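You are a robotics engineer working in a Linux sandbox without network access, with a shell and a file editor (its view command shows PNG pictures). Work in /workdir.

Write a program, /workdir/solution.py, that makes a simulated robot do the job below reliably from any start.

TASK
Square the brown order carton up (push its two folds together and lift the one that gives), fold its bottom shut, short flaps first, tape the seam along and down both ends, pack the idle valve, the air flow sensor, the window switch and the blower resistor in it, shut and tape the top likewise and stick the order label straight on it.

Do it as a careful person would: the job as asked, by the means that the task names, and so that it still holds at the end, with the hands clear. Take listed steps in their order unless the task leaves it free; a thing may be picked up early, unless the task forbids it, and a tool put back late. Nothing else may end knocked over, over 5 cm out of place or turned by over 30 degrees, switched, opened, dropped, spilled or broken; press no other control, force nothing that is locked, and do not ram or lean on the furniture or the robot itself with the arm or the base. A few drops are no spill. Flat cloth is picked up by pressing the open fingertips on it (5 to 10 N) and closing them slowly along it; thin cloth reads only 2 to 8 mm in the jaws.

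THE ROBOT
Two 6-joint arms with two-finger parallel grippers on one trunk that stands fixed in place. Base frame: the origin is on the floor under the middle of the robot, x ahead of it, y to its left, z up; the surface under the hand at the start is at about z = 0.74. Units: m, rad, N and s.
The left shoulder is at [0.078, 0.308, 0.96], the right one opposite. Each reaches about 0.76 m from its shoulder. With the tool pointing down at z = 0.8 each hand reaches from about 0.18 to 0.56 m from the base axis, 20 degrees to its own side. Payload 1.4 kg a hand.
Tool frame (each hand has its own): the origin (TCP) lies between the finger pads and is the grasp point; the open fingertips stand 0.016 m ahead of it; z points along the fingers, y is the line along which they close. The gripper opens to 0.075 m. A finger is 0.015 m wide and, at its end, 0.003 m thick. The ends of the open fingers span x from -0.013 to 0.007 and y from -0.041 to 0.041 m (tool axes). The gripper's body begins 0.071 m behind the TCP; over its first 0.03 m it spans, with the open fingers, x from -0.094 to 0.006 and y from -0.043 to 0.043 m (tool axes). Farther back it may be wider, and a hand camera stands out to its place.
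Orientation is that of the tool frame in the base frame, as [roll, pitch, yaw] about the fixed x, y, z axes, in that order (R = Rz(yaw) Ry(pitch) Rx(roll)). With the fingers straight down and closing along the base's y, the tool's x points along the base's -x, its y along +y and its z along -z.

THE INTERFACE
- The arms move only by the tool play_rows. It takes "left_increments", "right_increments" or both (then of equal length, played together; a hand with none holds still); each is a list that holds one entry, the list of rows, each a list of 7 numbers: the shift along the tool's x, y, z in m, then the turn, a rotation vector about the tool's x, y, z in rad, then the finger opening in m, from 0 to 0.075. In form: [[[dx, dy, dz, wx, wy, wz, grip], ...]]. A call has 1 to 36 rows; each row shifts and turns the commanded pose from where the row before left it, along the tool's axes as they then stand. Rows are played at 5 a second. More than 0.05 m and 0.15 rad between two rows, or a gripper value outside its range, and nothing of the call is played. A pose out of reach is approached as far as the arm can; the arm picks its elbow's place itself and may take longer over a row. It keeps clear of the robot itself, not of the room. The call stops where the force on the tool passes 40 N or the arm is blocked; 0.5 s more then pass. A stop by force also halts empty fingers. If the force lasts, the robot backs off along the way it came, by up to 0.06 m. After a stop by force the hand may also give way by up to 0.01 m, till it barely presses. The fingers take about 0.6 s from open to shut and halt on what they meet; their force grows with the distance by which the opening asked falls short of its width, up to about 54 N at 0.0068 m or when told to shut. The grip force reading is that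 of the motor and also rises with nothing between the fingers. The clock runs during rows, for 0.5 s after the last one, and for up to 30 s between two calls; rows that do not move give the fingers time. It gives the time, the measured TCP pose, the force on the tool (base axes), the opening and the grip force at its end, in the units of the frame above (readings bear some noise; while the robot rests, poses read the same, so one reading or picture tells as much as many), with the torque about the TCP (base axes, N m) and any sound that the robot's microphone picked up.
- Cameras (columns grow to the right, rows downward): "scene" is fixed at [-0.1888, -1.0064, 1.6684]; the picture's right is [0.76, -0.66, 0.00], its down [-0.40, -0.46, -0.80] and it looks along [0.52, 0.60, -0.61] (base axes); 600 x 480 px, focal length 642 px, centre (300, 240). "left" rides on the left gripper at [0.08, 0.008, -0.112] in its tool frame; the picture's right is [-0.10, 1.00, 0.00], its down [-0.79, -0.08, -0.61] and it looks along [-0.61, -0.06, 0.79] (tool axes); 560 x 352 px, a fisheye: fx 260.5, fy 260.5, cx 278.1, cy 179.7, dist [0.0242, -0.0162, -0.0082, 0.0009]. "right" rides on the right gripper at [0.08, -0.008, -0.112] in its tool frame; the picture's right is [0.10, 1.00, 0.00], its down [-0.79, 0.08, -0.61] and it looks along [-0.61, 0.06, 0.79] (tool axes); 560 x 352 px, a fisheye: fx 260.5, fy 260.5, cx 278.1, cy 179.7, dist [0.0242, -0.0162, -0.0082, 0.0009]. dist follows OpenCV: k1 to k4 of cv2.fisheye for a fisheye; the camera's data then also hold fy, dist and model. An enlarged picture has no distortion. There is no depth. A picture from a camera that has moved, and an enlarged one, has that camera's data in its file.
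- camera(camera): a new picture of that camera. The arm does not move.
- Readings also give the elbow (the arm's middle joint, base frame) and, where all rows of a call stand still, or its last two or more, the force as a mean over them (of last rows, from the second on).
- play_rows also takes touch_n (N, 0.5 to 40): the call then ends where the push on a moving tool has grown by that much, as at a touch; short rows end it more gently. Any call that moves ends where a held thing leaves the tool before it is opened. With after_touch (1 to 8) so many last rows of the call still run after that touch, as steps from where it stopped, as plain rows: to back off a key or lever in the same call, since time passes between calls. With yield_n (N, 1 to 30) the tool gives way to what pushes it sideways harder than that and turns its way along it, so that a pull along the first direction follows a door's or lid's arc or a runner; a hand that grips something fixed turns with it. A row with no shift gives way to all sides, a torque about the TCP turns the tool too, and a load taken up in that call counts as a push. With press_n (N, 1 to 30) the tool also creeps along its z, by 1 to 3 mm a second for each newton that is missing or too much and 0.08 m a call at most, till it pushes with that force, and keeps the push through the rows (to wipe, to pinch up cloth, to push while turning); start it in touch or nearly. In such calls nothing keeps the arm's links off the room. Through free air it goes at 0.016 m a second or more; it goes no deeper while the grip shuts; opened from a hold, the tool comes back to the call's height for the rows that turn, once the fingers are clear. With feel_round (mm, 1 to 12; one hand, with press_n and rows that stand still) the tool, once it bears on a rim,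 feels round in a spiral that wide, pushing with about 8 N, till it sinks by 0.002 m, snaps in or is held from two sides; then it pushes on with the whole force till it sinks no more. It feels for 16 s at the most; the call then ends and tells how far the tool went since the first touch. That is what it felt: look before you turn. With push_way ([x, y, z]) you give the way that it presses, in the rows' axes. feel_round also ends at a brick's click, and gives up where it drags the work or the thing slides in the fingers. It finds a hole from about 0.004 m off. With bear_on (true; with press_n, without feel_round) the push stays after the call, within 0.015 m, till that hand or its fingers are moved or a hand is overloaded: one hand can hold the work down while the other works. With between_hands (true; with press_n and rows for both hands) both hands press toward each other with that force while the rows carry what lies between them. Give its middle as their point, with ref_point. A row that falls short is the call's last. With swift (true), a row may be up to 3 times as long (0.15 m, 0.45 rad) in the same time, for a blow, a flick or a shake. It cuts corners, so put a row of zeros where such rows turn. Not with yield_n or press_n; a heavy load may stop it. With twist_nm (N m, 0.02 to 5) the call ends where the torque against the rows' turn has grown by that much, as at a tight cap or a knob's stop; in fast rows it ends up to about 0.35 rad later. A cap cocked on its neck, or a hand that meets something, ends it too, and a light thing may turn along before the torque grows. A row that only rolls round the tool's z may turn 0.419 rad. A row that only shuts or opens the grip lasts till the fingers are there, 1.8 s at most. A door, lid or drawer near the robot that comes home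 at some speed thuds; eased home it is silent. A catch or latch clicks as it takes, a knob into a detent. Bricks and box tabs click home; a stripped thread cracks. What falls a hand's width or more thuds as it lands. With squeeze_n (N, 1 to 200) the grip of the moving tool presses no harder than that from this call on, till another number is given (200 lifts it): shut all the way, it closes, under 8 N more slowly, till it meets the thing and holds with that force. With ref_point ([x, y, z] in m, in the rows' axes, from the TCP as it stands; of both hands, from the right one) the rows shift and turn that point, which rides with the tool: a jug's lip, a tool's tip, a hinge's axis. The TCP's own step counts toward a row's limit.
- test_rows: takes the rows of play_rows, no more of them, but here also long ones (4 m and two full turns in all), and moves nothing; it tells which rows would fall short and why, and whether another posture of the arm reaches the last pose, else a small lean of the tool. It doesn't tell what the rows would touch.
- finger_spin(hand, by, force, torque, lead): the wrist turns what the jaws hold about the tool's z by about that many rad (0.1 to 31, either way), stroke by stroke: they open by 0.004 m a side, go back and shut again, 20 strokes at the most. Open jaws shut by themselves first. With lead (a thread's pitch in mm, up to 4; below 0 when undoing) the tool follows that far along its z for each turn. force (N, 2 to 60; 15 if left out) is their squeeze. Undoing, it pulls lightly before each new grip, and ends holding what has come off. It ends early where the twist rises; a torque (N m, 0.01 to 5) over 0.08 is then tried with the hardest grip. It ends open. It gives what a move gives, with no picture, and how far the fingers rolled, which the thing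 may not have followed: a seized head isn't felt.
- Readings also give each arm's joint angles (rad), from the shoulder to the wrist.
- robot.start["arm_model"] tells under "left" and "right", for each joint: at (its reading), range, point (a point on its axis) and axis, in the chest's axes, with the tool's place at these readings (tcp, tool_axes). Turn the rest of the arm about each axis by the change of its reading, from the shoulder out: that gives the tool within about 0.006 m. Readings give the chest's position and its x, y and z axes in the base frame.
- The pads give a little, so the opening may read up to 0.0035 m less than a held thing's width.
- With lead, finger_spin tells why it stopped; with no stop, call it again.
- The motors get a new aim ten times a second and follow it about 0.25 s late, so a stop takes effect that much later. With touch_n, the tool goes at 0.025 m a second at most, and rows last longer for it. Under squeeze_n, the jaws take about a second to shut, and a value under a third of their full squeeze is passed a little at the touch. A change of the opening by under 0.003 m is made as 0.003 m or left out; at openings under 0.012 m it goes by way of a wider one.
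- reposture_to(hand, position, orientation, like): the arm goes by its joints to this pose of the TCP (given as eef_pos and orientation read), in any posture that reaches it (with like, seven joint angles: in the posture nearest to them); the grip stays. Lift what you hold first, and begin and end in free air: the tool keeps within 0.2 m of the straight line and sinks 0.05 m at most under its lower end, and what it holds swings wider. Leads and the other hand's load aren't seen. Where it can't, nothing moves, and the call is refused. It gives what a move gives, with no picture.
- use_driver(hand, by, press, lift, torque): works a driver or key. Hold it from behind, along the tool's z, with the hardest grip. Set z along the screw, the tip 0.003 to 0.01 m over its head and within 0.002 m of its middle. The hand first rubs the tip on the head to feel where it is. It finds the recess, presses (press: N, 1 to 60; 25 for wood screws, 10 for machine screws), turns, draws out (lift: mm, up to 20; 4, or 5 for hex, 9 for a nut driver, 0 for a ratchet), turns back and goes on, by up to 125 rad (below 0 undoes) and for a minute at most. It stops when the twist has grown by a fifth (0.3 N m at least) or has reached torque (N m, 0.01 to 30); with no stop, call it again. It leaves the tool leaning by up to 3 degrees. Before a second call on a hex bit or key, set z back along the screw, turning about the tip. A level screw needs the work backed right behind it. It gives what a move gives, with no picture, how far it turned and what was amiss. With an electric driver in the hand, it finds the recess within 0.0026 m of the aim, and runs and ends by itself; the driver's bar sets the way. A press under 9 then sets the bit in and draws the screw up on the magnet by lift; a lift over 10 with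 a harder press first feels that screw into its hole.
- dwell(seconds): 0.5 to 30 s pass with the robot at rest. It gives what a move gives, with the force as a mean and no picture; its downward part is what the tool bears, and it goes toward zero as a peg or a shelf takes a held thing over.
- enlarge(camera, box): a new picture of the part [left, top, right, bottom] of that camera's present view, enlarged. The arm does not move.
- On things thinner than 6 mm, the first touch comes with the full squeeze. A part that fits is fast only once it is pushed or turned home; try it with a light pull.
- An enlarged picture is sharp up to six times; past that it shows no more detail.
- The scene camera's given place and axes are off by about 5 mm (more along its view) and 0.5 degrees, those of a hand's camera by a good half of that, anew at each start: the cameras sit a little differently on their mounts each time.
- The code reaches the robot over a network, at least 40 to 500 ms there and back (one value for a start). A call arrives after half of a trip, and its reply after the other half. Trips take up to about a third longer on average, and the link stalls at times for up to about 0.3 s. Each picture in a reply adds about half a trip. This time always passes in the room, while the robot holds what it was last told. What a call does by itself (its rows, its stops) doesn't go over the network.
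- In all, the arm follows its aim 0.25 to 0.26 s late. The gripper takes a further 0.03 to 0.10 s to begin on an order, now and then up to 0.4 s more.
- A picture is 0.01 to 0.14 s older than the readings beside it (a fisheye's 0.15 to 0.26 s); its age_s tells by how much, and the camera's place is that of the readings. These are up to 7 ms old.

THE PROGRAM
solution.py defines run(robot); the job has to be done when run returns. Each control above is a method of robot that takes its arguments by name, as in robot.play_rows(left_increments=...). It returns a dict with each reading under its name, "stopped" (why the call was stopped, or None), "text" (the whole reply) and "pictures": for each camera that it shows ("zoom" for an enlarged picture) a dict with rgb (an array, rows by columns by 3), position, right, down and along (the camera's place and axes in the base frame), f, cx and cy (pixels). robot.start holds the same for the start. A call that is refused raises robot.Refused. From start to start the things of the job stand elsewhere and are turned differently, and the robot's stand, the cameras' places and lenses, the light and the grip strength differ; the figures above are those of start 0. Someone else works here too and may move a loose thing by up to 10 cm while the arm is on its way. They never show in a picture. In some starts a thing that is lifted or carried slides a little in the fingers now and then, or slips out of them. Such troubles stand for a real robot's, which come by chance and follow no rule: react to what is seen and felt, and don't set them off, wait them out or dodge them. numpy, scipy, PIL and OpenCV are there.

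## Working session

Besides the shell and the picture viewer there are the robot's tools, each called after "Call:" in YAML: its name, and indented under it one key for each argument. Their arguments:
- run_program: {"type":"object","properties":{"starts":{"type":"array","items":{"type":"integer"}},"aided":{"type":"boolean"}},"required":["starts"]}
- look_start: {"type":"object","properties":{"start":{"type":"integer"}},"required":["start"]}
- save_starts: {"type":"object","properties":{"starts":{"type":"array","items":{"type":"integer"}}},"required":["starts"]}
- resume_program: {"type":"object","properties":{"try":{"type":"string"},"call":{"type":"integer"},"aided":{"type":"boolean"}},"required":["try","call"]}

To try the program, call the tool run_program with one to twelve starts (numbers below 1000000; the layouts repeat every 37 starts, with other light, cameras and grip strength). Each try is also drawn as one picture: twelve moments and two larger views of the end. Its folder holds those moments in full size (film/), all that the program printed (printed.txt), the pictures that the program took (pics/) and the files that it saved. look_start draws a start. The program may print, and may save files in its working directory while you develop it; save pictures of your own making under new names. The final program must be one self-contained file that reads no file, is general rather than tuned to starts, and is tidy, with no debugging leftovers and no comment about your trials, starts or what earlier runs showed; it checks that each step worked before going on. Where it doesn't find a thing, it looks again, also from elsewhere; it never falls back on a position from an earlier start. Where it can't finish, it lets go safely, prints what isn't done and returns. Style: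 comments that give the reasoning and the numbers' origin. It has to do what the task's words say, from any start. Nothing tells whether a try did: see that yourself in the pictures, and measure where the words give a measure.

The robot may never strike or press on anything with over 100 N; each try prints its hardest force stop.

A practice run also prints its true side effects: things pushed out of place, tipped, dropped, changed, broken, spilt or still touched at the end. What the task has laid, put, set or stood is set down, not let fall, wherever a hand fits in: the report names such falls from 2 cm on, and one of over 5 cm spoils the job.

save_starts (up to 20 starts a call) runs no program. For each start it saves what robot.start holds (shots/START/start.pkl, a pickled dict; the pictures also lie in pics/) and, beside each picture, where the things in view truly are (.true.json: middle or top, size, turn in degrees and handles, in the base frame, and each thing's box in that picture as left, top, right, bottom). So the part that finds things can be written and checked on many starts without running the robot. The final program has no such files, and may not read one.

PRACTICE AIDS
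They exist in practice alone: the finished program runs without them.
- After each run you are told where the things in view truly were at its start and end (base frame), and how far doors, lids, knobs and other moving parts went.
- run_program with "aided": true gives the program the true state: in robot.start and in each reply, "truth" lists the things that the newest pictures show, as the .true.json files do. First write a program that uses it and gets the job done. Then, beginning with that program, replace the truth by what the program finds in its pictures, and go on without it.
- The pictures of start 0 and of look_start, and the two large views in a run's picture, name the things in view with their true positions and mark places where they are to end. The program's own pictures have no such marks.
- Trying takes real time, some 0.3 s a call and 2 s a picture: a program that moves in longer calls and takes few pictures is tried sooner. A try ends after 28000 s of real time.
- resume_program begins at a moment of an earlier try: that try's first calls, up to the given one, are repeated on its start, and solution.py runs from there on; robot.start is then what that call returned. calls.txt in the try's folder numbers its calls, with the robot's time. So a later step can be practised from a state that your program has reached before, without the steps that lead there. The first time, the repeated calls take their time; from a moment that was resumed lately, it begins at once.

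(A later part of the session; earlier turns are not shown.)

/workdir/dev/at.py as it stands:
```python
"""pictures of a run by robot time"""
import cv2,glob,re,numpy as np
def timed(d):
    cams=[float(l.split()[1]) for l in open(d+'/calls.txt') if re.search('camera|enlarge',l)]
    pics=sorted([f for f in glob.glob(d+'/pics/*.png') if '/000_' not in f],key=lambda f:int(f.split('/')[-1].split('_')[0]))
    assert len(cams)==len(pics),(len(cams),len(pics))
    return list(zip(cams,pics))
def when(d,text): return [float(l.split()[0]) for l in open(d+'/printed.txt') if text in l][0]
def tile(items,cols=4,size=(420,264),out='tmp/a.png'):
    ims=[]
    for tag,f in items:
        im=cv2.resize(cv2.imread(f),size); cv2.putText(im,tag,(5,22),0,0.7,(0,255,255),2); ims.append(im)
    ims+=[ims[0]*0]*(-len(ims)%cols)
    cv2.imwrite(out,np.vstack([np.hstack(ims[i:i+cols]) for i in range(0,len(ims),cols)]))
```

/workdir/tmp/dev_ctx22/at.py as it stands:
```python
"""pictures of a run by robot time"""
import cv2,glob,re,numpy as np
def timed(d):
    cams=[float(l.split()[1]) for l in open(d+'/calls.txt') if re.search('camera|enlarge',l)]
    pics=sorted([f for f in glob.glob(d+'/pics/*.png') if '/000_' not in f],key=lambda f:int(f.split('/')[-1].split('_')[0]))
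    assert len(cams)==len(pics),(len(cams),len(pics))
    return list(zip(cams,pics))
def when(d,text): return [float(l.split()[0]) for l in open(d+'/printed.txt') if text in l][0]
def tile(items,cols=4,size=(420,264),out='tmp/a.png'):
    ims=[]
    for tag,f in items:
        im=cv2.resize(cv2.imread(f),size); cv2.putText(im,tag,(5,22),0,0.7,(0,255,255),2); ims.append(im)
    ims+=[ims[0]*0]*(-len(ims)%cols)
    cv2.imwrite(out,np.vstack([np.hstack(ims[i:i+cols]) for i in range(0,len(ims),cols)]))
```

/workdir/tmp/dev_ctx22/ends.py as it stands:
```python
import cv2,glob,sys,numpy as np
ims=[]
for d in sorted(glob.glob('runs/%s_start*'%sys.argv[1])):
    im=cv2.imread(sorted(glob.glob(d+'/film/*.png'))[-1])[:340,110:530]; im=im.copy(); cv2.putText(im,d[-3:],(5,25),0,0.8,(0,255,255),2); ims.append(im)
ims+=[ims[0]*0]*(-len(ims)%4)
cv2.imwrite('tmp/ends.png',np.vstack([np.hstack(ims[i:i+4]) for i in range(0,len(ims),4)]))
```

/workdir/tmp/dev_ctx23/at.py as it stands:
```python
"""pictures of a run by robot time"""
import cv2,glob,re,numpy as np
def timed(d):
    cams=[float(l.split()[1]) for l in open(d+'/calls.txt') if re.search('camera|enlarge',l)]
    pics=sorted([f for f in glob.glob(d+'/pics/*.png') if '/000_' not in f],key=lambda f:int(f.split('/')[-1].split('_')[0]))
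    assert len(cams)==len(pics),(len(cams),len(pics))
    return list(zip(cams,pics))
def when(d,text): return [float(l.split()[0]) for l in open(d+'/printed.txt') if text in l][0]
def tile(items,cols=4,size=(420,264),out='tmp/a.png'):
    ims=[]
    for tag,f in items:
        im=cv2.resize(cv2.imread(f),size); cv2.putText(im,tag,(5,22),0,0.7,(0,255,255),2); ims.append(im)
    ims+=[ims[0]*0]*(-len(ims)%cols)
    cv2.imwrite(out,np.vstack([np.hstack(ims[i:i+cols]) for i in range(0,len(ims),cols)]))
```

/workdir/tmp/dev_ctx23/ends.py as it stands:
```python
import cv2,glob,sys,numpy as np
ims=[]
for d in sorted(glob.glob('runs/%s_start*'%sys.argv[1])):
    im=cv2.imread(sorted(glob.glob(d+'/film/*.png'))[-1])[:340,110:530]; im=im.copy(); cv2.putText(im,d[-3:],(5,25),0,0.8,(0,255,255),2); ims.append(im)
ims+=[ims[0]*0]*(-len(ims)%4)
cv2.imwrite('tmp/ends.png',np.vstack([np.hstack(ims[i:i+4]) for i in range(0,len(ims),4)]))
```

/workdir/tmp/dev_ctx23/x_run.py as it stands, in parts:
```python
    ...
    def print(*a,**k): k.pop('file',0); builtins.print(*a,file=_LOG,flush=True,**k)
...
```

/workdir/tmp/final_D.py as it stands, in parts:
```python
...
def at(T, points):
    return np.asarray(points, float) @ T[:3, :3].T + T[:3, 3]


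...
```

```bash
cd /workdir && python3 dev/ends.py 125; python3 -c "
exec(open('dev/at.py').read())
d='runs/125_start202'
T=timed(d)
items=[('%d %s'%(t,f.split('_')[-1][:-4]),f) for t,f in T if 1060<t<1345]
print(len(items))
tile(items[:16])
"; awk '$2>1066 && $2<1215' runs/125_start202/calls.txt | tr '\n' ';'; echo; ls runs/125_start202/film; cat dev/m_fold.py
```

```text
19
442 1067.0 s dwell;443 1067.2 s camera;444 1067.5 s camera;445 1077.6 s play_rows;446 1078.5 s play_rows;447 1079.4 s reposture_to;448 1084.0 s play_rows;449 1085.5 s play_rows;450 1087.0 s play_rows;451 1088.9 s play_rows;452 1090.3 s play_rows;453 1091.8 s play_rows;454 1093.3 s play_rows;455 1095.2 s play_rows;456 1097.1 s play_rows;457 1100.9 s play_rows;458 1104.5 s play_rows;459 1105.7 s dwell;460 1105.8 s camera;461 1106.1 s camera;462 1112.3 s play_rows;463 1116.8 s play_rows;464 1118.3 s play_rows;465 1119.5 s play_rows;466 1120.8 s play_rows;467 1122.8 s play_rows;468 1124.9 s play_rows;469 1128.0 s play_rows;470 1129.8 s play_rows;471 1130.9 s play_rows;472 1136.0 s play_rows;473 1137.2 s dwell;474 1137.3 s camera;475 1137.6 s camera;476 1142.2 s play_rows;477 1143.1 s reposture_to;478 1146.8 s play_rows;479 1149.7 s play_rows;480 1154.3 s dwell;481 1156.2 s play_rows;482 1159.2 s play_rows;483 1160.3 s dwell;484 1160.5 s camera;485 1160.8 s camera;486 1168.7 s play_rows;487 1169.6 s reposture_to;488 1173.6 s play_rows;489 1175.5 s play_rows;490 1177.0 s play_rows;491 1178.8 s play_rows;492 1180.7 s play_rows;493 1182.2 s play_rows;494 1185.1 s play_rows;495 1187.0 s play_rows;496 1187.8 s reposture_to;497 1188.7 s reposture_to;498 1190.2 s play_rows;499 1192.1 s play_rows;500 1194.0 s play_rows;501 1195.4 s play_rows;502 1197.5 s play_rows;503 1199.4 s play_rows;504 1202.7 s play_rows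;505 1206.3 s play_rows;506 1207.5 s dwell;507 1207.7 s camera;508 1208.0 s camera;
00_0s.png
01_44s.png
02_104s.png
03_154s.png
04_282s.png
05_390s.png
06_613s.png
07_844s.png
08_1048s.png
09_1233s.png
10_1517s.png
11_1696s.png

# ------------------------------------------------------------------ folding the flaps
# A crease resists with 0.25 to 0.5 N m, far more than the light carton's friction on
# the table can answer. So no flap is pushed from the side: it is pressed from above.

BITE = 0.025                                  # how far the fingers reach over a flap's edge


def astride(holds, carton, edge, angle, lean, reach, finger=0.0):
    """Tool poses with the jaws across a flap. holds: place along the crease, tilt along it and which way round.
    The point that lies finger metres outward of the jaws' middle comes onto the flap, reach from the crease."""
    spot, tilt, turned = holds.T
    tilt = np.radians(tilt)[:, None]
    R = carton.flap(edge, lean)[:3, :3] @ frame_zy(np.sin(tilt) * Y - np.cos(tilt) * Z, turned[:, None] * X)
    point = at(carton.flap(edge, angle), spot[:, None] * Y + reach * Z)
    return held_at(point + finger * carton.flap(edge, lean)[:3, 0], R)


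class Folding(Erecting):

    def plan_stroke(self, side, edge, angles, across, aside=0.0, others_way=()):
        """The fingers' underside stays within 25 degrees of level, so that friction holds both on the flap's edge
        and on the table. The hand comes from outside the carton, or from across it."""
        carton = self.carton
        inward, along, _, middle = carton.crease(edge)[:3].T
        backward = inward if across else -inward                  # from the fingertips to the wrist
        R = attitudes(side, middle, range(15, 86, 5), range(-70, 71, 10), range(-100, 101, 10))
        R = R[-R[:, :, 2] @ backward > 0.8 * np.abs(R[:, :, 2] @ along)]
        ridges = RIDGE_WAY @ np.swapaxes(R, 1, 2)
        slopes = np.degrees(np.arctan2(ridges[..., 2], ridges @ backward))
        slope, lowest = slopes.min(1), (np.arange(len(R)), slopes.argmin(1))
        tips, ridges = (RIDGE_START @ np.swapaxes(R, 1, 2))[lowest], ridges[lowest]
        bearing = tips + BITE * ridges / length(cross(ridges, along))[:, None]
        steps, liking = [], []
        for angle in angles:
            point, under = at(carton.flap(edge, angle), FLAP * Z), bearing
            if not across:
                off = slope - np.interp(angle, (0, 30, 70, 90, 120), (0, 8, 10, 14, 40))
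            elif angle < 80:
                off = slope - 8
            else:
                point, under = at(carton.flap(edge, angle), (FLAP - BITE) * Z), tips
                off = np.minimum(slope - 20, 0)
            fit = np.abs(off) < 9
            if not fit.any():
                return None, np.inf
            spots = np.repeat(np.linspace(-1, 1, 3) * (0.02 if edge in ENDS else 0.035), fit.sum())
            steps.append(pose(point + (aside + spots[:, None]) * along - np.tile(under[fit], (3, 1)), np.tile(R[fit], (3, 1, 1))))
            liking.append(10 * np.abs(spots) + np.tile(off[fit] / 12, 3) ** 2)
        for k, T in enumerate(others_way):
            liking[k] += crowding(side, inverse(side, steps[k])[0], 0, swept(other(side), [T]))
        boxes = self.boxes("carton") + (carton.boxes(left=180, right=90) if edge == LEFT else carton.boxes(**{edge: 180}))
        way, worst = self.choose(side, steps, [boxes] * len(steps), liking, opening=0, alone=True)
        return way, worst + 0.3 * across

    def hold_near_flap(self, way):
        """The left hand keeps it level from beyond the carton's end, clear of the right flap and of the hand that folds that."""
        spots = at(self.carton.flap(NEAR, 98), grid([0], (0.02, 0.03, 0.04), (0.045, 0.06)))
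        options = np.concatenate([poking(spot, attitudes(LEFT, spot, range(20, 66, 5), rolls=range(-45, 46, 15)), Z) for spot in spots])
        boxes = self.boxes("carton") + [box for angle in (0, 30, 60, 90) for box in self.carton.boxes(near=180, right=angle)]
        T = self.beside(LEFT, options, 0.06, boxes, 0, swept(RIGHT, way))[0]
        self.go_both({LEFT: pose(0.06 * Z) @ T, RIGHT: pose(0.03 * Z) @ way[0]})
        self.line({LEFT: T}, pace=0.01, push={LEFT: -4 * Z})
        trace(self, LEFT, 'hold')

    def stroke(self, side, edge, angles, way):
        """Lay the shut fingers flat on a flap's edge and stroke it over. Gives how many steps the flap followed."""
        inward = self.carton.crease(edge)[:3, 0]
        for k, (angle, T) in enumerate(zip(angles, way)):
            # The weight that tips a short flap over, measured; a long crease takes more by its length.
            push = np.interp(angle, (0, 15, 50), (0.5, 1.2, 0)) * inward - np.interp(angle, (0, 15, 30, 70, 110), (3.5, 6.5, 7.5, 5, 3)) * Z
            if edge in SIDES:
                push *= LONG / SHORT * np.interp(angle, (45, 90), (1, 2.3 if edge == LEFT else 1))
            self.line({side: T}, pace=0.008, push={side: push})
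            trace(self, side, angle)
            if edge in SIDES and self.arm[side].lag[2] > 0.016:       # it is wedged on a short flap
                self.stay([side], 10, push={side: push - 10 * Z})
                trace(self, side, 'harder')
            if self.arm[side].lag[2] > 0.025:
                return k
        return len(way)

    def lift_off(self, side, way):
        """Back along a stroke as far as the flap springs after the fingers, and up."""
        self.line({side: way[::-1] + [pose(0.05 * Z) @ way[0]]}, pace=0.015, push={side: 0 * Z})

    def stroke_flap(self, edge):
        """Tells whether it gave. The right hand folds both long flaps, the left one from across the right one."""
        angles = (min(self.carton.folded[edge], 12), 15, 30, 50, 70, 88) + (106, 120) * (edge in ENDS)
        hands = product(SIDES, (False, True)) if edge in ENDS else [(RIGHT, edge == LEFT)]
        plans = [(*self.plan_stroke(side, edge, angles, across), side) for side, across in hands]
        way, _, side = min(plans, key=lambda plan: plan[1])
        note(self, side, way, [plan[1] for plan in plans])
        if edge == RIGHT:
            self.hold_near_flap(way)
        else:
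            self.make_room(side)
            self.go(side, pose(0.03 * Z) @ way[0], 0)
        done = self.stroke(side, edge, angles, way)
        self.lift_off(side, way[min(done, 3):done + 1])
        if edge == RIGHT:
            self.line({LEFT: pose(0.06 * Z) @ self.arm[LEFT].aim}, pace=0.015, push={LEFT: 0 * Z})
        return 88 in angles[:done]

    def fold_short_flap(self, edge):
        """Tells whether it has gone over; it then springs back to about 60 degrees, and the next time to 80."""
        gave = self.stroke_flap(edge)
        if gave:
            self.carton.folded[edge] = 80 if self.carton.folded[edge] else 60
        self.find_carton()
        return gave

    def spread_flap(self, edge, bend):
        """A long flap that leans in by 3 degrees stops the short ones. It is bent out, and keeps about a quarter of that.
        Meanwhile the hand presses down and inward, or the carton would tip over with it."""
        carton, angle = self.carton, self.carton.folded[edge]
        holds = astride(grid((-0.04, 0, 0.04), range(-60, 61, 10), (1, -1)), carton, edge, angle, angle, FLAP - BITE)
        above, bent = pose(0.04 * Z), carton.flap(edge, -bend) @ inv(carton.flap(edge, angle))
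        boxes = self.boxes("carton") + carton.boxes(**{edge: 180})
        plans = [(*self.easiest(side, holds, [pose(), above, bent], boxes, 1 + holds[:, 2, 2], opening=0.05, alone=True), side)
                 for side in SIDES]
        T, cost, side = min(plans, key=lambda plan: plan[1])
        note(self, side, [T], [plan[1] for plan in plans])
        if cost > 50:
            return
        self.make_room(side)
        self.go(side, above @ T, 0.05)
        self.settle(side, within=0.003)
        self.line({side: T}, pace=0.012)
        self.grasp(side, (CARD / 4, 3 * CARD), 30)
        self.line({side: bent @ T}, pace=0.008, rest=10, push={side: 3 * carton.crease(edge)[:3, 0] - 12 * Z})
        trace(self, side, 'bent'); TRACE and box_true(self)
        self.line({side: between(T, bent @ T, 0.3)}, pace=0.012, push={side: 0 * Z})
        self.arm[side].empty()
        self.set_grip(side, 0.05)
        self.line({side: above @ T})
        self.find_carton(**{edge: 0})
        TRACE and box_true(self)

    def fold_long_flap(self, edge):
        """Tells whether it has gone over; it then springs back to about 45 degrees, and else to about 12."""
        gave = self.stroke_flap(edge)
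        self.carton.folded[edge] = 12
        self.find_carton([self.carton.moved()] * int(gave), **{edge: 45 if gave else 12})
        if self.carton.folded[edge] != 45:
            self.report("the %s long flap is stuck" % edge)
        return self.carton.folded[edge] == 45

    def plan_squeeze(self, side, edge, stations):
        carton = self.carton
        holds = grid(np.linspace(-0.05, 0.05, 11), range(-40, 41, 5), (1, -1))
        boxes, leans = self.boxes("carton") + carton.boxes(**{edge: 180}), np.arange(-40, 41, 5)
        poses = np.array([[astride(holds, carton, edge, angle, lean, reach, -opening / 2) for lean in leans]
                          for angle, reach, opening in stations])
        costs = np.array([self.strain(side, T, boxes, opening=station[2], alone=True)[1] + leans[:, None] ** 2 / 900
                          for T, station in zip(poses, stations)])
        total = costs.min(1).sum(0) + 10 * np.abs(holds[:, 0]) + (holds[:, 1] / 30) ** 2
        best = total.argmin()
        return [T[cost[:, best].argmin(), best] for T, cost in zip(poses, costs)], total.min()

    def squeeze_crease(self, edge, until, seconds):
        """A short flap springs back by 50 to 75 degrees and would jam the long ones.
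        Press it down with one finger and shut the jaws on it and its wall, so that it stays level."""
        gap = 0.009 + 0.035 * np.tan(np.radians(180 - until))
        first = min(self.carton.folded[edge], 80)
        stations = [(32, 0.088, OPEN), (first, 0.05, OPEN), (90, 0.05, OPEN), (120, 0.056, OPEN), (until + 6, 0.033, gap)]
        plans = [(*self.plan_squeeze(side, edge, stations), side) for side in SIDES]
        way, _, side = min(plans, key=lambda plan: plan[1])
        note(self, side, way, [plan[1] for plan in plans])
        self.make_room(side)
        self.go(side, way[0], OPEN)
        self.line({side: way[1:4]}, pace=0.008, push={side: -3.5 * Z})
        self.line({side: way[4]}, pace=0.002, grip={side: (OPEN, gap)}, squeeze_n=12)
        self.wait(seconds)
        trace(self, side, until)
        self.line({side: way[3]}, pace=0.004, grip={side: (gap, OPEN)})
        self.line({side: way[2::-1]}, pace=0.012, push={side: 0 * Z})
```

View /workdir/tmp/ends.png

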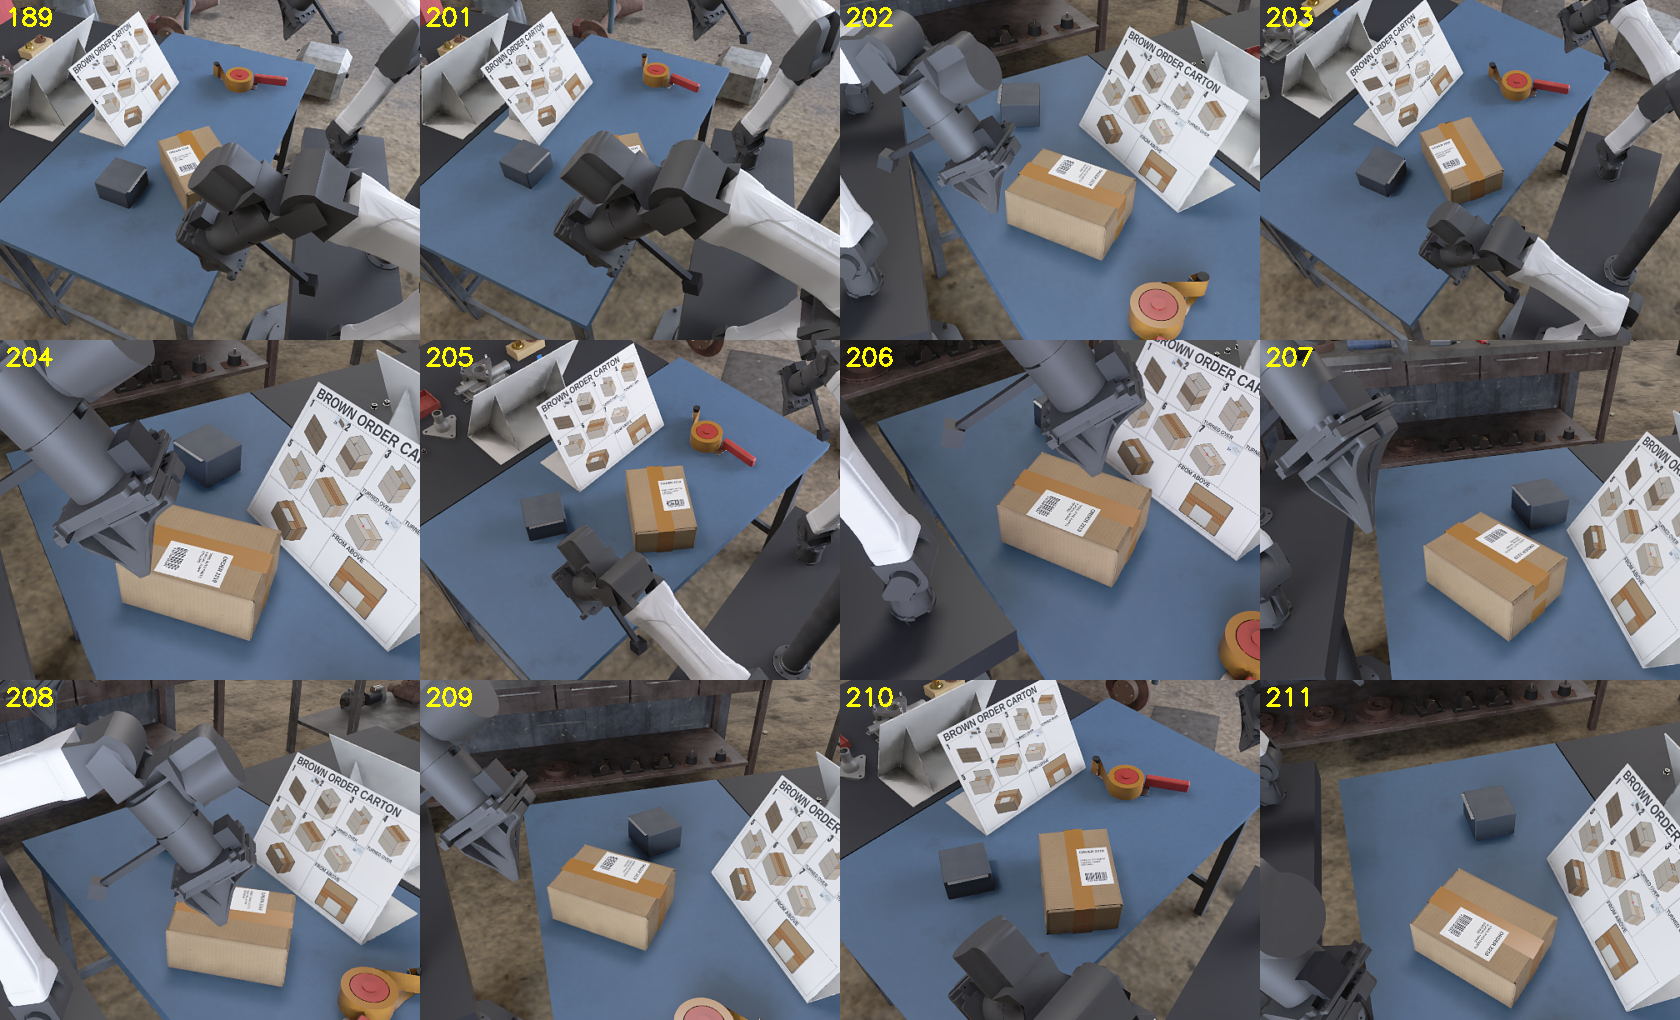

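View /workdir/tmp/a.png

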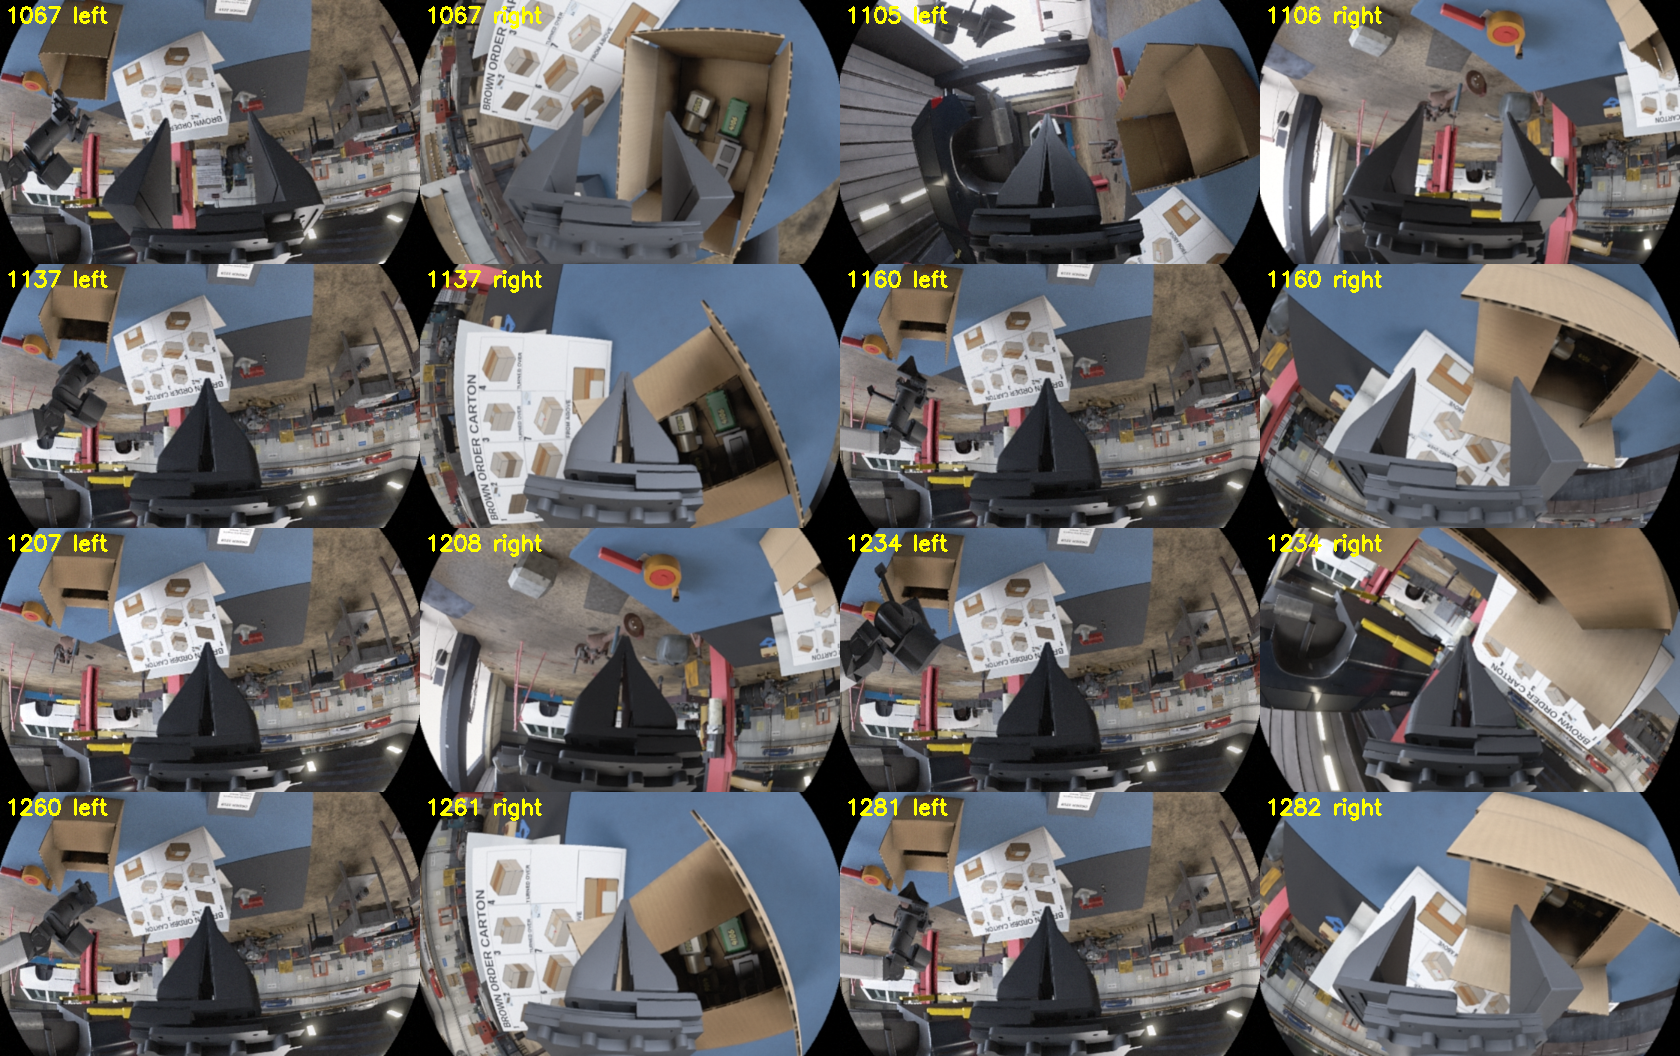

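```bash
cd /workdir && grep -H "passed its limit" runs/1[0-2][0-9]_*/printed.txt | cut -c1-150; cat > solution.py <<'E'
def run(robot):
    s=robot.start
    print(s['text'][:1500])
    seen={}
    for c in ('scene','left','right'):
        r=robot.camera(camera=c)
        for t in r.get('truth',[]): seen[t['name']]=t
    for k,t in seen.items():
        if 'top flap' in k or k=='brown order carton': print(k,t.get('centre'),t.get('now'))
    robot.enlarge(camera='scene',box=[200,80,460,290])
E
```

```text
runs/115_start169/printed.txt:  381 s: stopped in row 4 (right hand): the force on the tool passed its limit at 45 N (the readings are from after the 
runs/116_start180/printed.txt:  512 s: stopped in row 15 (right hand): the force on the tool passed its limit at 50 N (the readings are from after the
runs/125_start202/printed.txt: 1189 s: stopped in row 4 (right hand): the force on the tool passed its limit at 84 N (the readings are from after the 
```

Call:
resume_program:
  try: "125_start202"
  call: 494
  aided: true

```text
start 202: the program ran to its end; ended at 1186 s after 4 calls; force stops 0; side effects: wj carton left top is still touched; wj carton back top is still touched; picture: runs/126_start202/film.png
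truly, at the start (base frame, m): brown order carton middle [0.366, -0.083, 0.738], turned -74.0 degrees; idle valve middle [0.588, 0.187, 0.754], turned -16.0 degrees; brown order carton inside top [0.323, -0.096, 0.825], turned -74.0 degrees; air flow sensor middle [0.303, 0.08, 0.749], turned 30.0 degrees; window switch middle [0.339, 0.28, 0.752], turned 52.0 degrees; blower resistor middle [0.248, 0.209, 0.751], turned 161.0 degrees; order label middle [0.464, 0.338, 0.811], turned -104.0 degrees; brown order carton left bottom flap middle [0.27, -0.074, 0.745], turned to 0.0 degrees (shut 90.0, open 0.0); brown order carton front bottom flap middle [0.275, -0.109, 0.738], turned to 0.0 degrees (shut 90.0, open 0.0); brown order carton left wall middle [0.356, -0.05, 0.745], turned to 2.0 degrees (shut 90.0, open 0.0); label feeder middle [0.489, 0.331, 0.774], turned -104.0 degrees; brown order carton back bottom flap middle [0.321, -0.272, 0.748], turned to 0.0 degrees (shut 90.0, open 0.0); brown order carton back wall middle [0.412, -0.247, 0.748], turned to 178.0 degrees (shut 90.0, open 0.0); brown order carton left top flap middle [0.443, -0.025, 0.745], turned to 0.0 degrees (shut 90.0, open 0.0); brown order carton front top flap middle [0.456, -0.058, 0.738], turned to 0.0 degrees (shut 90.0, open 0.0); brown order carton right bottom flap middle [0.335, -0.305, 0.741], turned to -0.0 degrees (shut 90.0, open 0.0)
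truly, at the end (base frame, m): brown order carton middle [0.568, -0.015, 0.789], turned -34.0 degrees; order label middle [0.464, 0.338, 0.811], turned -104.0 degrees; brown order carton left top flap middle [0.454, -0.043, 0.829], turned to 98.1 degrees (shut 90.0, open 0.0); brown order carton back top flap middle [0.476, -0.154, 0.882], turned to 9.0 degrees (shut 90.0, open 0.0); brown order carton left wall middle [0.419, -0.02, 0.789], turned to 89.3 degrees (shut 90.0, open 0.0); brown order carton front top flap middle [0.567, -0.015, 0.882], turned to 0.8 degrees (shut 90.0, open 0.0); brown order carton left bottom flap middle [0.455, -0.043, 0.742], turned to 89.7 degrees (shut 90.0, open 0.0); brown order carton right top flap middle [0.586, -0.132, 0.844], turned to 78.0 degrees (shut 90.0, open 0.0); brown order carton back wall middle [0.472, -0.16, 0.789], turned to 90.7 degrees (shut 90.0, open 0.0); brown order carton back bottom flap middle [0.496, -0.124, 0.738], turned to 90.0 degrees (shut 90.0, open 0.0); brown order carton right wall middle [0.621, -0.155, 0.789], turned to 89.3 degrees (shut 90.0, open 0.0); leaflet middle [0.793, 0.06, 0.869], turned -73.0 degrees; label feeder middle [0.489, 0.331, 0.774], turned -104.0 degrees
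truly, parts that move: brown order carton left bottom flap turns from 90 (shut) to 0 (open) degrees: 0 at the start, 0 to 117.3 on the way, 89.7 at the end; brown order carton front bottom flap turns from 90 (shut) to 0 (open) degrees: 0 at the start, -5.4 to 90.3 on the way, 90 at the end; brown order carton left wall turns from 90 (shut) to 0 (open) degrees: 2 at the start, 2 to 135 on the way, 89.3 at the end; brown order carton back bottom flap turns from 90 (shut) to 0 (open) degrees: 0 at the start, -27.9 to 90.3 on the way, 90 at the end; brown order carton back wall turns from 90 (shut) to 0 (open) degrees: 178 at the start, 45 to 178 on the way, 90.7 at the end; brown order carton left top flap turns from 90 (shut) to 0 (open) degrees: 0 at the start, -0.1 to 111.9 on the way, 98.1 at the end; brown order carton front top flap turns from 90 (shut) to 0 (open) degrees: 0 at the start, -0.6 to 10.2 on the way, 0.8 at the end; brown order carton right bottom flap turns from 90 (shut) to 0 (open) degrees: -0 at the start, -1.4 to 155.6 on the way, 89.7 at the end
clock: 1185.1
left_eef_pos: [0.4724, -0.0173, 0.8479]
left_orientation: [-3.112, 0.675, 2.915]
left_ft_force: [0.1, -0.5, 3.9]
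left_wrist_torque: [0.02, 0.03, 0.05]
left_finger_gap: 0.0
left_finger_force: 10.2
left_joint angles: [0.709, 0.661, 0.0, 1.571, 0.279, 1.838, 0.386]
left_elbow: [0.1982, 0.181, 1.1678]
right_eef_pos: [0.5067, -0.096, 0.9209]
right_orientation: [2.304, 1.256, -2.984]
right_ft_force: [-6.0, -4.1, 23.6]
right_wrist_torque: [-1.41, 0.41, -0.2]
right_finger_gap: 0.0
right_finger_force: 0.1
right_joint angles: [0.178, 0.442, 0.0, 2.159, -0.723, 0.754, 0.01]
right_elbow: [0.191, -0.2761, 1.1989]
right joints allow a turn about the tool's z of: [2.094, -2.094]
chest position: [-0.0006, -0.0, 0.96]
chest axes: [[1.0, 0.0, 0.0006], [0.0, 1.0, 0.0], [-0.0006, 0.0, 1.0]]
brown order carton [0.568, -0.015, 0.789] None
brown order carton left top flap [0.454, -0.043, 0.829] 98.1
brown order carton back top flap [0.476, -0.154, 0.882] 8.9
brown order carton front top flap [0.567, -0.015, 0.882] 0.8
brown order carton right top flap [0.586, -0.132, 0.844] 78.0
```

```bash
cd /workdir && head -3 solution.py; cp solution.py tmp/probe.py; cp tmp/final_D.py solution.py; cmp solution.py runs/125_start211/solution.py && echo "restored: same as tested"; ls runs/126_start202/pics | tail; sed -n '/    def play(self/,/    def settle/p' solution.py; grep -n "def lag" -A6 solution.py; grep -n "def command" -A28 solution.py | head -90
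```

```text
def run(robot):
    s=robot.start
    print(s['text'][:1500])
restored: same as tested
550_scene.json
550_scene.png
551_left.json
551_left.png
552_right.json
552_right.png
553_zoom.json
553_zoom.png
    def play(self, paths, push=None, grip=None, **options):
        """paths: joint angles by side, one per row. push: the force to exert at the end.
        grip: the opening, or several from start to end."""
        count, steps = max(map(len, paths.values())), []
        arms = [self.arm[side] for side in paths]
        for arm, path in zip(arms, paths.values()):
            openings = np.ravel((grip or {}).get(arm.side, arm.grip)).clip(0, OPEN)
            openings = np.interp(range(1, count + 1), np.linspace(0, count, len(openings)), openings)
            forces = np.linspace(arm.push, (push or {}).get(arm.side, arm.push), count + 1)[1:]
            steps.append([(arm.command(path[min(k, len(path) - 1)], forces[k]), openings[k]) for k in range(count)])
            arm.grip = float(openings[-1])
        steps, done = list(zip(*steps)), 0
        while done < count:
            rows, begun = [], []
            while done < count and len(rows) < 36:
                # A row may span 0.05 m and 0.15 rad at most.
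                pieces = int(1 + np.max([np.divide(apart(arm.sent, T), (0.048, 0.145))
                                         for arm, (T, _) in zip(arms, steps[done])]))
                rows.append([arm.row_to(between(arm.sent, T, 1 / pieces), opening)
                             for arm, (T, opening) in zip(arms, steps[done])])
                begun.append(done + 1)
                done += pieces == 1
            reply = self.call("play_rows",
                              **{side + "_increments": [list(own)] for side, own in zip(paths, zip(*rows))}, **options)
            brushed = re.search(r"in row (\d+).*left the tool", reply["stopped"] or "")
            # A flap has touched both open fingers in passing.
            if brushed and not any(arm.held for arm in self.arm.values()):
                done = begun[int(brushed[1]) - 1]
                for arm in self.arm.values():
                    arm.sent = arm.reading if arm in arms else arm.sent
                    self.command_afresh(arm)
            elif reply["stopped"]:
                for arm in self.arm.values():
                    arm.slacken()
                    self.command_afresh(arm)
                raise Missed(reply["stopped"])
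            elif "out of reach" in reply["text"]:
                for arm in arms:
                    arm.sent = arm.reading if "would meet" in reply["text"] else arm.sent
                    self.command_afresh(arm)
        if any(arm.held and not arm.holding for arm in arms):
            raise Missed("a thing has slipped out of the jaws")

    def line(self, ways, pace=0.025, rest=0, **options):
        """Straight lines through the poses given by side, at pace metres a row."""
        ways = {side: way if isinstance(way, list) else [way] for side, way in ways.items()}
        paths = {side: [] for side in ways}
        now = {side: self.arm[side].aim for side in ways}
        for k in range(max(map(len, ways.values()))):
            goal = {side: way[min(k, len(way) - 1)] for side, way in ways.items()}
            count = int(1 + np.max([np.divide(apart(now[side], goal[side]), (pace, 4 * pace)) for side in ways]))
            for side in ways:
                for i in range(1, count + 1):
                    q, room = inverse(side, between(now[side], goal[side], i / count))
                    if room < -0.1:
                        raise Missed("the %s arm cannot reach" % side)
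                    paths[side].append(np.clip(q, LOW, HIGH))
            now = goal
        self.play({side: path + path[-1:] * rest for side, path in paths.items()}, **options)

    def stay(self, sides, rows=2, **options):
        self.play({side: [self.arm[side].q] * rows for side in sides}, **options)

    def set_grip(self, side, opening, rows=4, **options):
        self.stay([side], rows, grip={side: opening}, **options)

    def grasp(self, side, widths, squeeze):
        """Shut the jaws on a thing whose width lies between these two."""
        arm = self.arm[side]
        self.set_grip(side, 0, 7, squeeze_n=squeeze)
        gap = arm.gap
        if not widths[0] < gap < widths[1]:
            self.set_grip(side, OPEN)
            raise Missed("the %s jaws have not got the thing (gap %.4f m)" % (side, gap))
        arm.held, arm.taken_at = gap, arm.aim

    def settle(self, *sides, within=0.0015):
253:    def lag(self):
254-        """From where the fingertips are meant to be to where they are."""
255-        return self.tip - at(self.aim, TIP)
256-
257-    @property
258-    def gap(self):
259-        return self.readings[self.side + "_finger_gap"]
265:    def command(self, q, push):
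266-        """The pose to send so that friction, load and push leave the joints at q."""
267-        self.sliding = np.clip(self.sliding + (q - self.q) / np.radians(0.25), -1, 1)
268-        self.q, self.push = q, push
269-        torque = lever(self.side, q, self.push_at) @ push + lever(self.side, q, self.weight_at) @ (self.weight * Z)
270-        ahead = q - self.unread(q) + friction_lag(q) * self.sliding + self.trim + torque / STIFFNESS
271-        return forward(self.side, np.clip(ahead, LOW + [0, 0, 0.3, 0.005, 0.005, 0.005], HIGH - 0.005))
272-
273-    def row_to(self, T, opening):
274-        step, self.sent = inv(self.sent) @ T, T
275-        return [float(value) for value in (*step[:3, 3], *turn_of(step[:3, :3]), opening)]
276-
277-
278-class Arms:
279-    """Plays joint paths and straight lines on one arm or both."""
280-
281-    def __init__(self, robot):
282-        self.robot = robot
283-        self.readings = dict(robot.start)
284-        self.arm = {side: Arm(side, self.readings) for side in SIDES}
285-        self.moving, self.heard = False, ""
286-
287-    def call(self, control, **arguments):
288-        reply = getattr(self.robot, control)(**arguments)
289-        self.readings.update(reply)
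290-        self.moving = control == "play_rows"
291-        self.heard += "".join(line for line in reply["text"].splitlines() if line.startswith("heard"))
292-        return reply
293-
294:    def command_outright(self, arm):
295-        """Make the pose last sent the robot's command, from which the next row counts. Tells whether that worked."""
296-        turn = Rotation.from_matrix(arm.sent[:3, :3]).as_euler("xyz")
297-        with suppress(self.robot.Refused):
298-            if not self.call("reposture_to", hand=arm.side,
299-                             position=arm.sent[:3, 3].tolist(), orientation=turn.tolist(),
300-                             like=list(self.readings[arm.side + "_joint angles"]))["stopped"]:
301-                return True
302-            for stopped in self.arm.values():
303-                stopped.sent = stopped.reading
304-        return False
305-
306:    def command_afresh(self, arm):
307-        """The robot replaces its command by the measured pose when a call is stopped or ends out of reach."""
308-        if not self.command_outright(arm):
309-            arm.sent = arm.reading
310-            self.command_outright(arm)
311-
312-    def play(self, paths, push=None, grip=None, **options):
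313-        """paths: joint angles by side, one per row. push: the force to exert at the end.
314-        grip: the opening, or several from start to end."""
315-        count, steps = max(map(len, paths.values())), []
316-        arms = [self.arm[side] for side in paths]
317-        for arm, path in zip(arms, paths.values()):
318-            openings = np.ravel((grip or {}).get(arm.side, arm.grip)).clip(0, OPEN)
319-            openings = np.interp(range(1, count + 1), np.linspace(0, count, len(openings)), openings)
320-            forces = np.linspace(arm.push, (push or {}).get(arm.side, arm.push), count + 1)[1:]
321-            steps.append([(arm.command(path[min(k, len(path) - 1)], forces[k]), openings[k]) for k in range(count)])
322-            arm.grip = float(openings[-1])
323-        steps, done = list(zip(*steps)), 0
324-        while done < count:
325-            rows, begun = [], []
326-            while done < count and len(rows) < 36:
327-                # A row may span 0.05 m and 0.15 rad at most.
328-                pieces = int(1 + np.max([np.divide(apart(arm.sent, T), (0.048, 0.145))
329-                                         for arm, (T, _) in zip(arms, steps[done])]))
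330-                rows.append([arm.row_to(between(arm.sent, T, 1 / pieces), opening)
331-                             for arm, (T, opening) in zip(arms, steps[done])])
332-                begun.append(done + 1)
333-                done += pieces == 1
334-            reply = self.call("play_rows",
```

View /workdir/runs/126_start202/film.png

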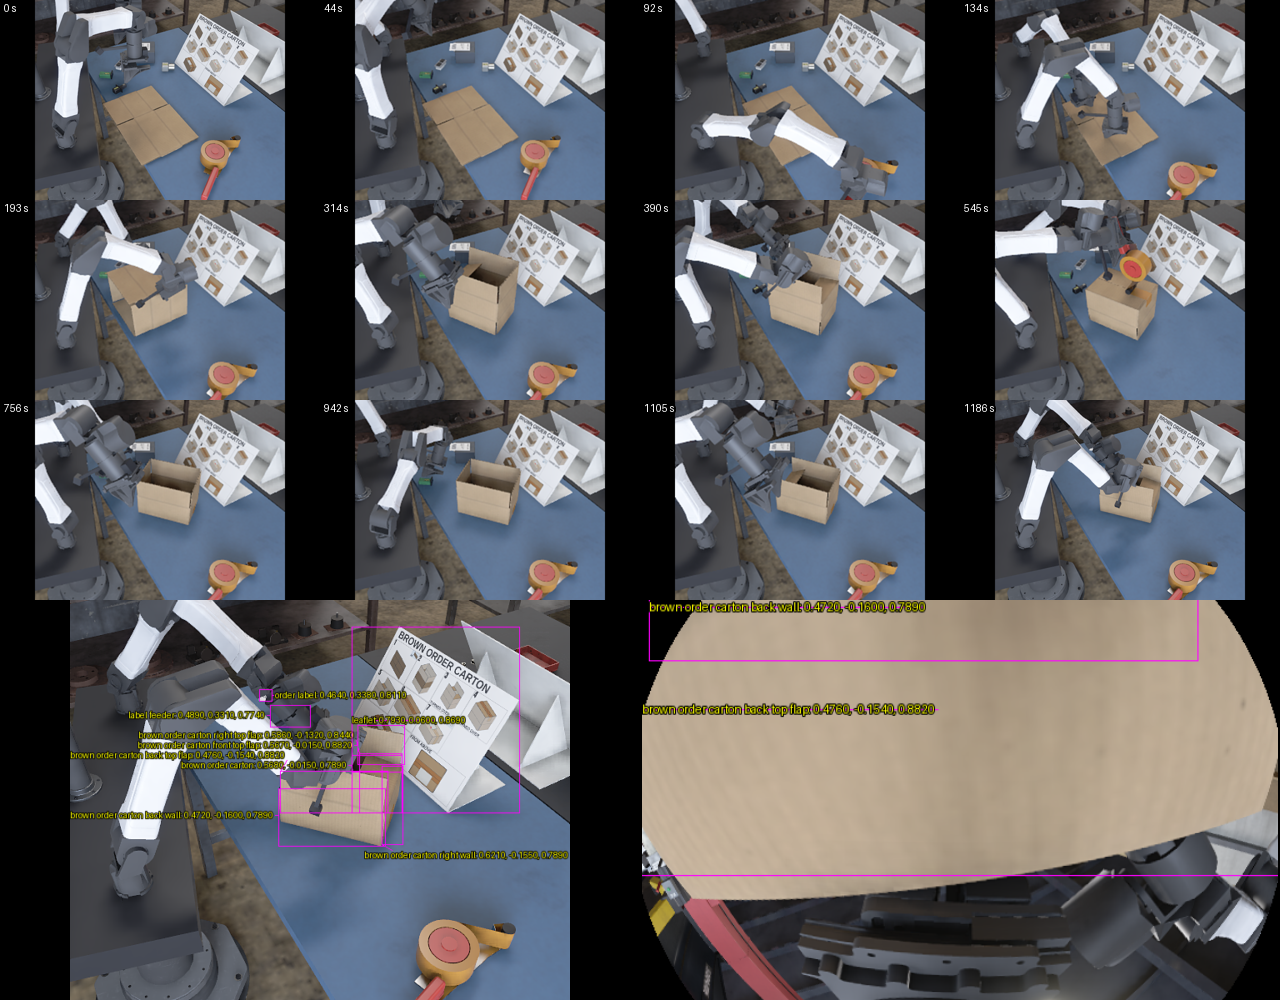

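```bash
cd /workdir && grep -n "def trace" -A10 dev/dbg.py | cut -c1-220; for f in $(grep -l "harder" runs/*/*.txt | sort -V | tail -40); do echo "== $f"; grep -B1 -A2 "harder" $f | cut -c1-110; done | tail -150
```

```text
== runs/082_start47/log.txt
   l 88 err [-11.  -5.  25.] [-6.  7. 17.]
   l harder err [-18.  -8.   7.] [ 1. -4. 27.]
  seen [614] t=1637 match 0.990 [ 0.512 -0.206  0.797] yaw -44.2 shear 0.0 moved [  9. -17.] | true btf=35 ftf
  rivals [(23387, 0, np.float64(0.0)), (25036, 0, np.float64(0.0))]
--
   l 88 err [-19. -15.  19.] [-7.  5. 10.]
   l harder err [-30.  -8. -31.] [-2. -3. 14.]
  seen [627] t=1669 match 0.967 [ 0.509 -0.168  0.797] yaw -42.5 shear 0.0 moved [-3. 37.] | true btf=36 ftf=4
  rivals [(26786, 0, np.float64(0.0)), (24525, 0, np.float64(0.0))]
== runs/094_start104/log.txt
   r 50 err [ 2. -3. 17.] [-10.  -4.  16.]
   r harder err [9. 5. 3.] [ 0.  4. 20.]
   r 70 err [11.  8. 15.] [-3.  3. 10.]
   r 88 err [13. 12. 18.] [-1.  3.  8.]
   r harder err [  5.   4. -13.] [-0.  4. 14.]
  seen [546] t=1355 match 0.891 [ 0.499 -0.149  0.784] yaw -44.0 shear 0.0 moved [-22. -14.] | true btf=49 ltf
  rivals [(17061, 0, np.float64(0.0)), (15403, 0, np.float64(0.0))]
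== runs/094_start109/log.txt
   r 70 err [ 6.  8. 20.] [-3.  4. 21.]
   r harder err [  1.  -9. -26.] [-1.  3. 19.]
   r 88 err [-9.  8. -2.] [-3.  2. 11.]
  seen [187] t=459 match 0.946 [ 0.422 -0.242  0.863] yaw -53.1 shear 0.0 moved [-16. -29.] | true bbf=51 fbf=
== runs/103_start112/log.txt
   r 50 err [ 12. -10.  16.] [-5. -2. 19.]
   r harder err [16. -6.  4.] [-3.  2. 24.]
   r 70 err [23.  2. 19.] [-1.  5. 12.]
   r harder err [  8. -15. -45.] [2. 4. 5.]
   r 88 err [  7. -14. -17.] [-6.  2.  4.]
  seen [525] t=1215 match 0.987 [ 0.447 -0.227  0.784] yaw -59.5 shear 0.0 moved [-15. -17.] | true btf=48 ltf
== runs/103_start120/log.txt
   r 50 err [10. -6. 21.] [-8. -5. 16.]
   r harder err [10. -4. 12.] [-5. -2. 22.]
   r 70 err [15.  8. 27.] [-2.  3. 10.]
   r harder err [-12.  -4. -41.] [ 3.  4. 10.]
   r 88 err [ -7.  -3. -12.] [-8. -1.  7.]
  seen [501] t=1305 match 0.952 [ 0.461 -0.172  0.778] yaw -43.2 shear 0.0 moved [-19. -11.] | true ftf=49 ltf
== runs/105_start126/log.txt
   r 70 err [-4.  2. 19.] [-8. -4. 12.]
   r harder err [-11.  -1. -33.] [ 2.  2. 12.]
   r 88 err [-9.  2. -3.] [-5. -2.  8.]
  seen [142] t=349 match 0.989 [ 0.498 -0.129  0.863] yaw -48.0 shear -0.3 moved [-9. -0.] | true fbf=50 lbf=8
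== runs/105_start129/log.txt
   r 70 err [ 4. -6. 38.] [-10.  -5.  24.]
   r harder err [ -4.  -7. -46.] [ 2.  3. 10.]
   r 88 err [ -6.  -7. -16.] [-6.  2.  5.]
  seen [511] t=1245 match 0.987 [ 0.448 -0.226  0.797] yaw -48.5 shear 0.0 moved [-23. -14.] | true btf=48 ltf
== runs/105_start134/log.txt
   r 50 err [13. -4. 22.] [-7. -4. 14.]
   r harder err [12. -4. 12.] [-4. -3. 22.]
   r 70 err [17.  8. 34.] [-2.  1. 12.]
   r harder err [ -5.  -2. -39.] [ 2.  4. 10.]
   r 88 err [ -3.  -2. -10.] [-7. -1.  8.]
  seen [696] t=1504 match 0.956 [ 0.478 -0.123  0.797] yaw -33.4 shear 0.0 moved [-5. -4.] | true btf=49 ltf=8
== runs/106_start128/log.txt
   r 50 err [ 8. -7. 21.] [-9. -5. 16.]
   r harder err [ 7. -7. 13.] [-6. -5. 24.]
   r 70 err [12.  3. 41.] [-10.  -2.  18.]
   r harder err [12.  2. 30.] [-6. -1. 26.]
  seen [535] t=1192 match 0.952 [ 0.52  -0.113  0.789] yaw -28.9 shear 0.0 moved [15. 23.] | true btf=4 ltf=71
  work cost 15.3
== runs/106_start139/log.txt
   r 50 err [19. -8. 17.] [-7. -2. 14.]
   r harder err [18. -8.  9.] [-7. -3. 24.]
   r 70 err [30. -8. 40.] [-8. -5. 16.]
   r harder err [30. -9. 30.] [-8. -3. 26.]
  seen [560] t=1454 match 0.969 [ 0.5   -0.122  0.788] yaw -39.7 shear 0.0 moved [6. 7.] | true ltf=63 rtf=77 
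  work cost 0.2
== runs/106_start142/log.txt
   r 50 err [ 17. -15.  17.] [-6. -2. 20.]
   r harder err [ 18. -13.   7.] [-3. -0. 24.]
   r 70 err [26. -0. 19.] [-1.  4. 12.]
   r harder err [  6. -16. -44.] [2. 4. 8.]
   r 88 err [  2. -13. -14.] [-7.  1.  6.]
  seen [875] t=2071 match 0.978 [ 0.445 -0.241  0.777] yaw -45.9 shear 0.0 moved [-16.  -5.] | true btf=49 ltf
== runs/110_start145/log.txt
   r 50 err [ 4. -2. 18.] [-4.  0. 13.]
   r harder err [ 10.  -2. -39.] [3. 4. 6.]
   r 70 err [ -3. -15. -30.] [-7.  0.  4.]
   r 88 err [  1. -12. -13.] [-6.  1.  6.]
== runs/110_start148/log.txt
   r 50 err [ 4. -0. 20.] [-8. -4. 16.]
   r harder err [12.  8.  5.] [ 2.  5. 19.]
   r 70 err [12. 10. 22.] [-2.  4. 11.]
   r harder err [ -7.   0. -39.] [ 4.  3. 10.]
   r 88 err [ -4.  -0. -11.] [-5.  1.  6.]
  seen [627] t=1608 match 0.931 [ 0.499 -0.164  0.78 ] yaw -44.6 shear 0.0 moved [-14. -14.] | true btf=50 ltf
```

```bash
cd /workdir && python3 -c "
exec(open('dev/at.py').read())
A=[];B=[]
for d in sorted(glob.glob('runs/125_start*')):
    T=timed(d)
    A.append((d[-3:],T[-1][1]))
    t0=when(d,'done packing')
    B.append((d[-3:],[f for t,f in T if t<t0+1.5 and 'right' in f][-1]))
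tile(A); tile(B,out='tmp/b.png',size=(490,308))
"
```

```text
(no output)
```

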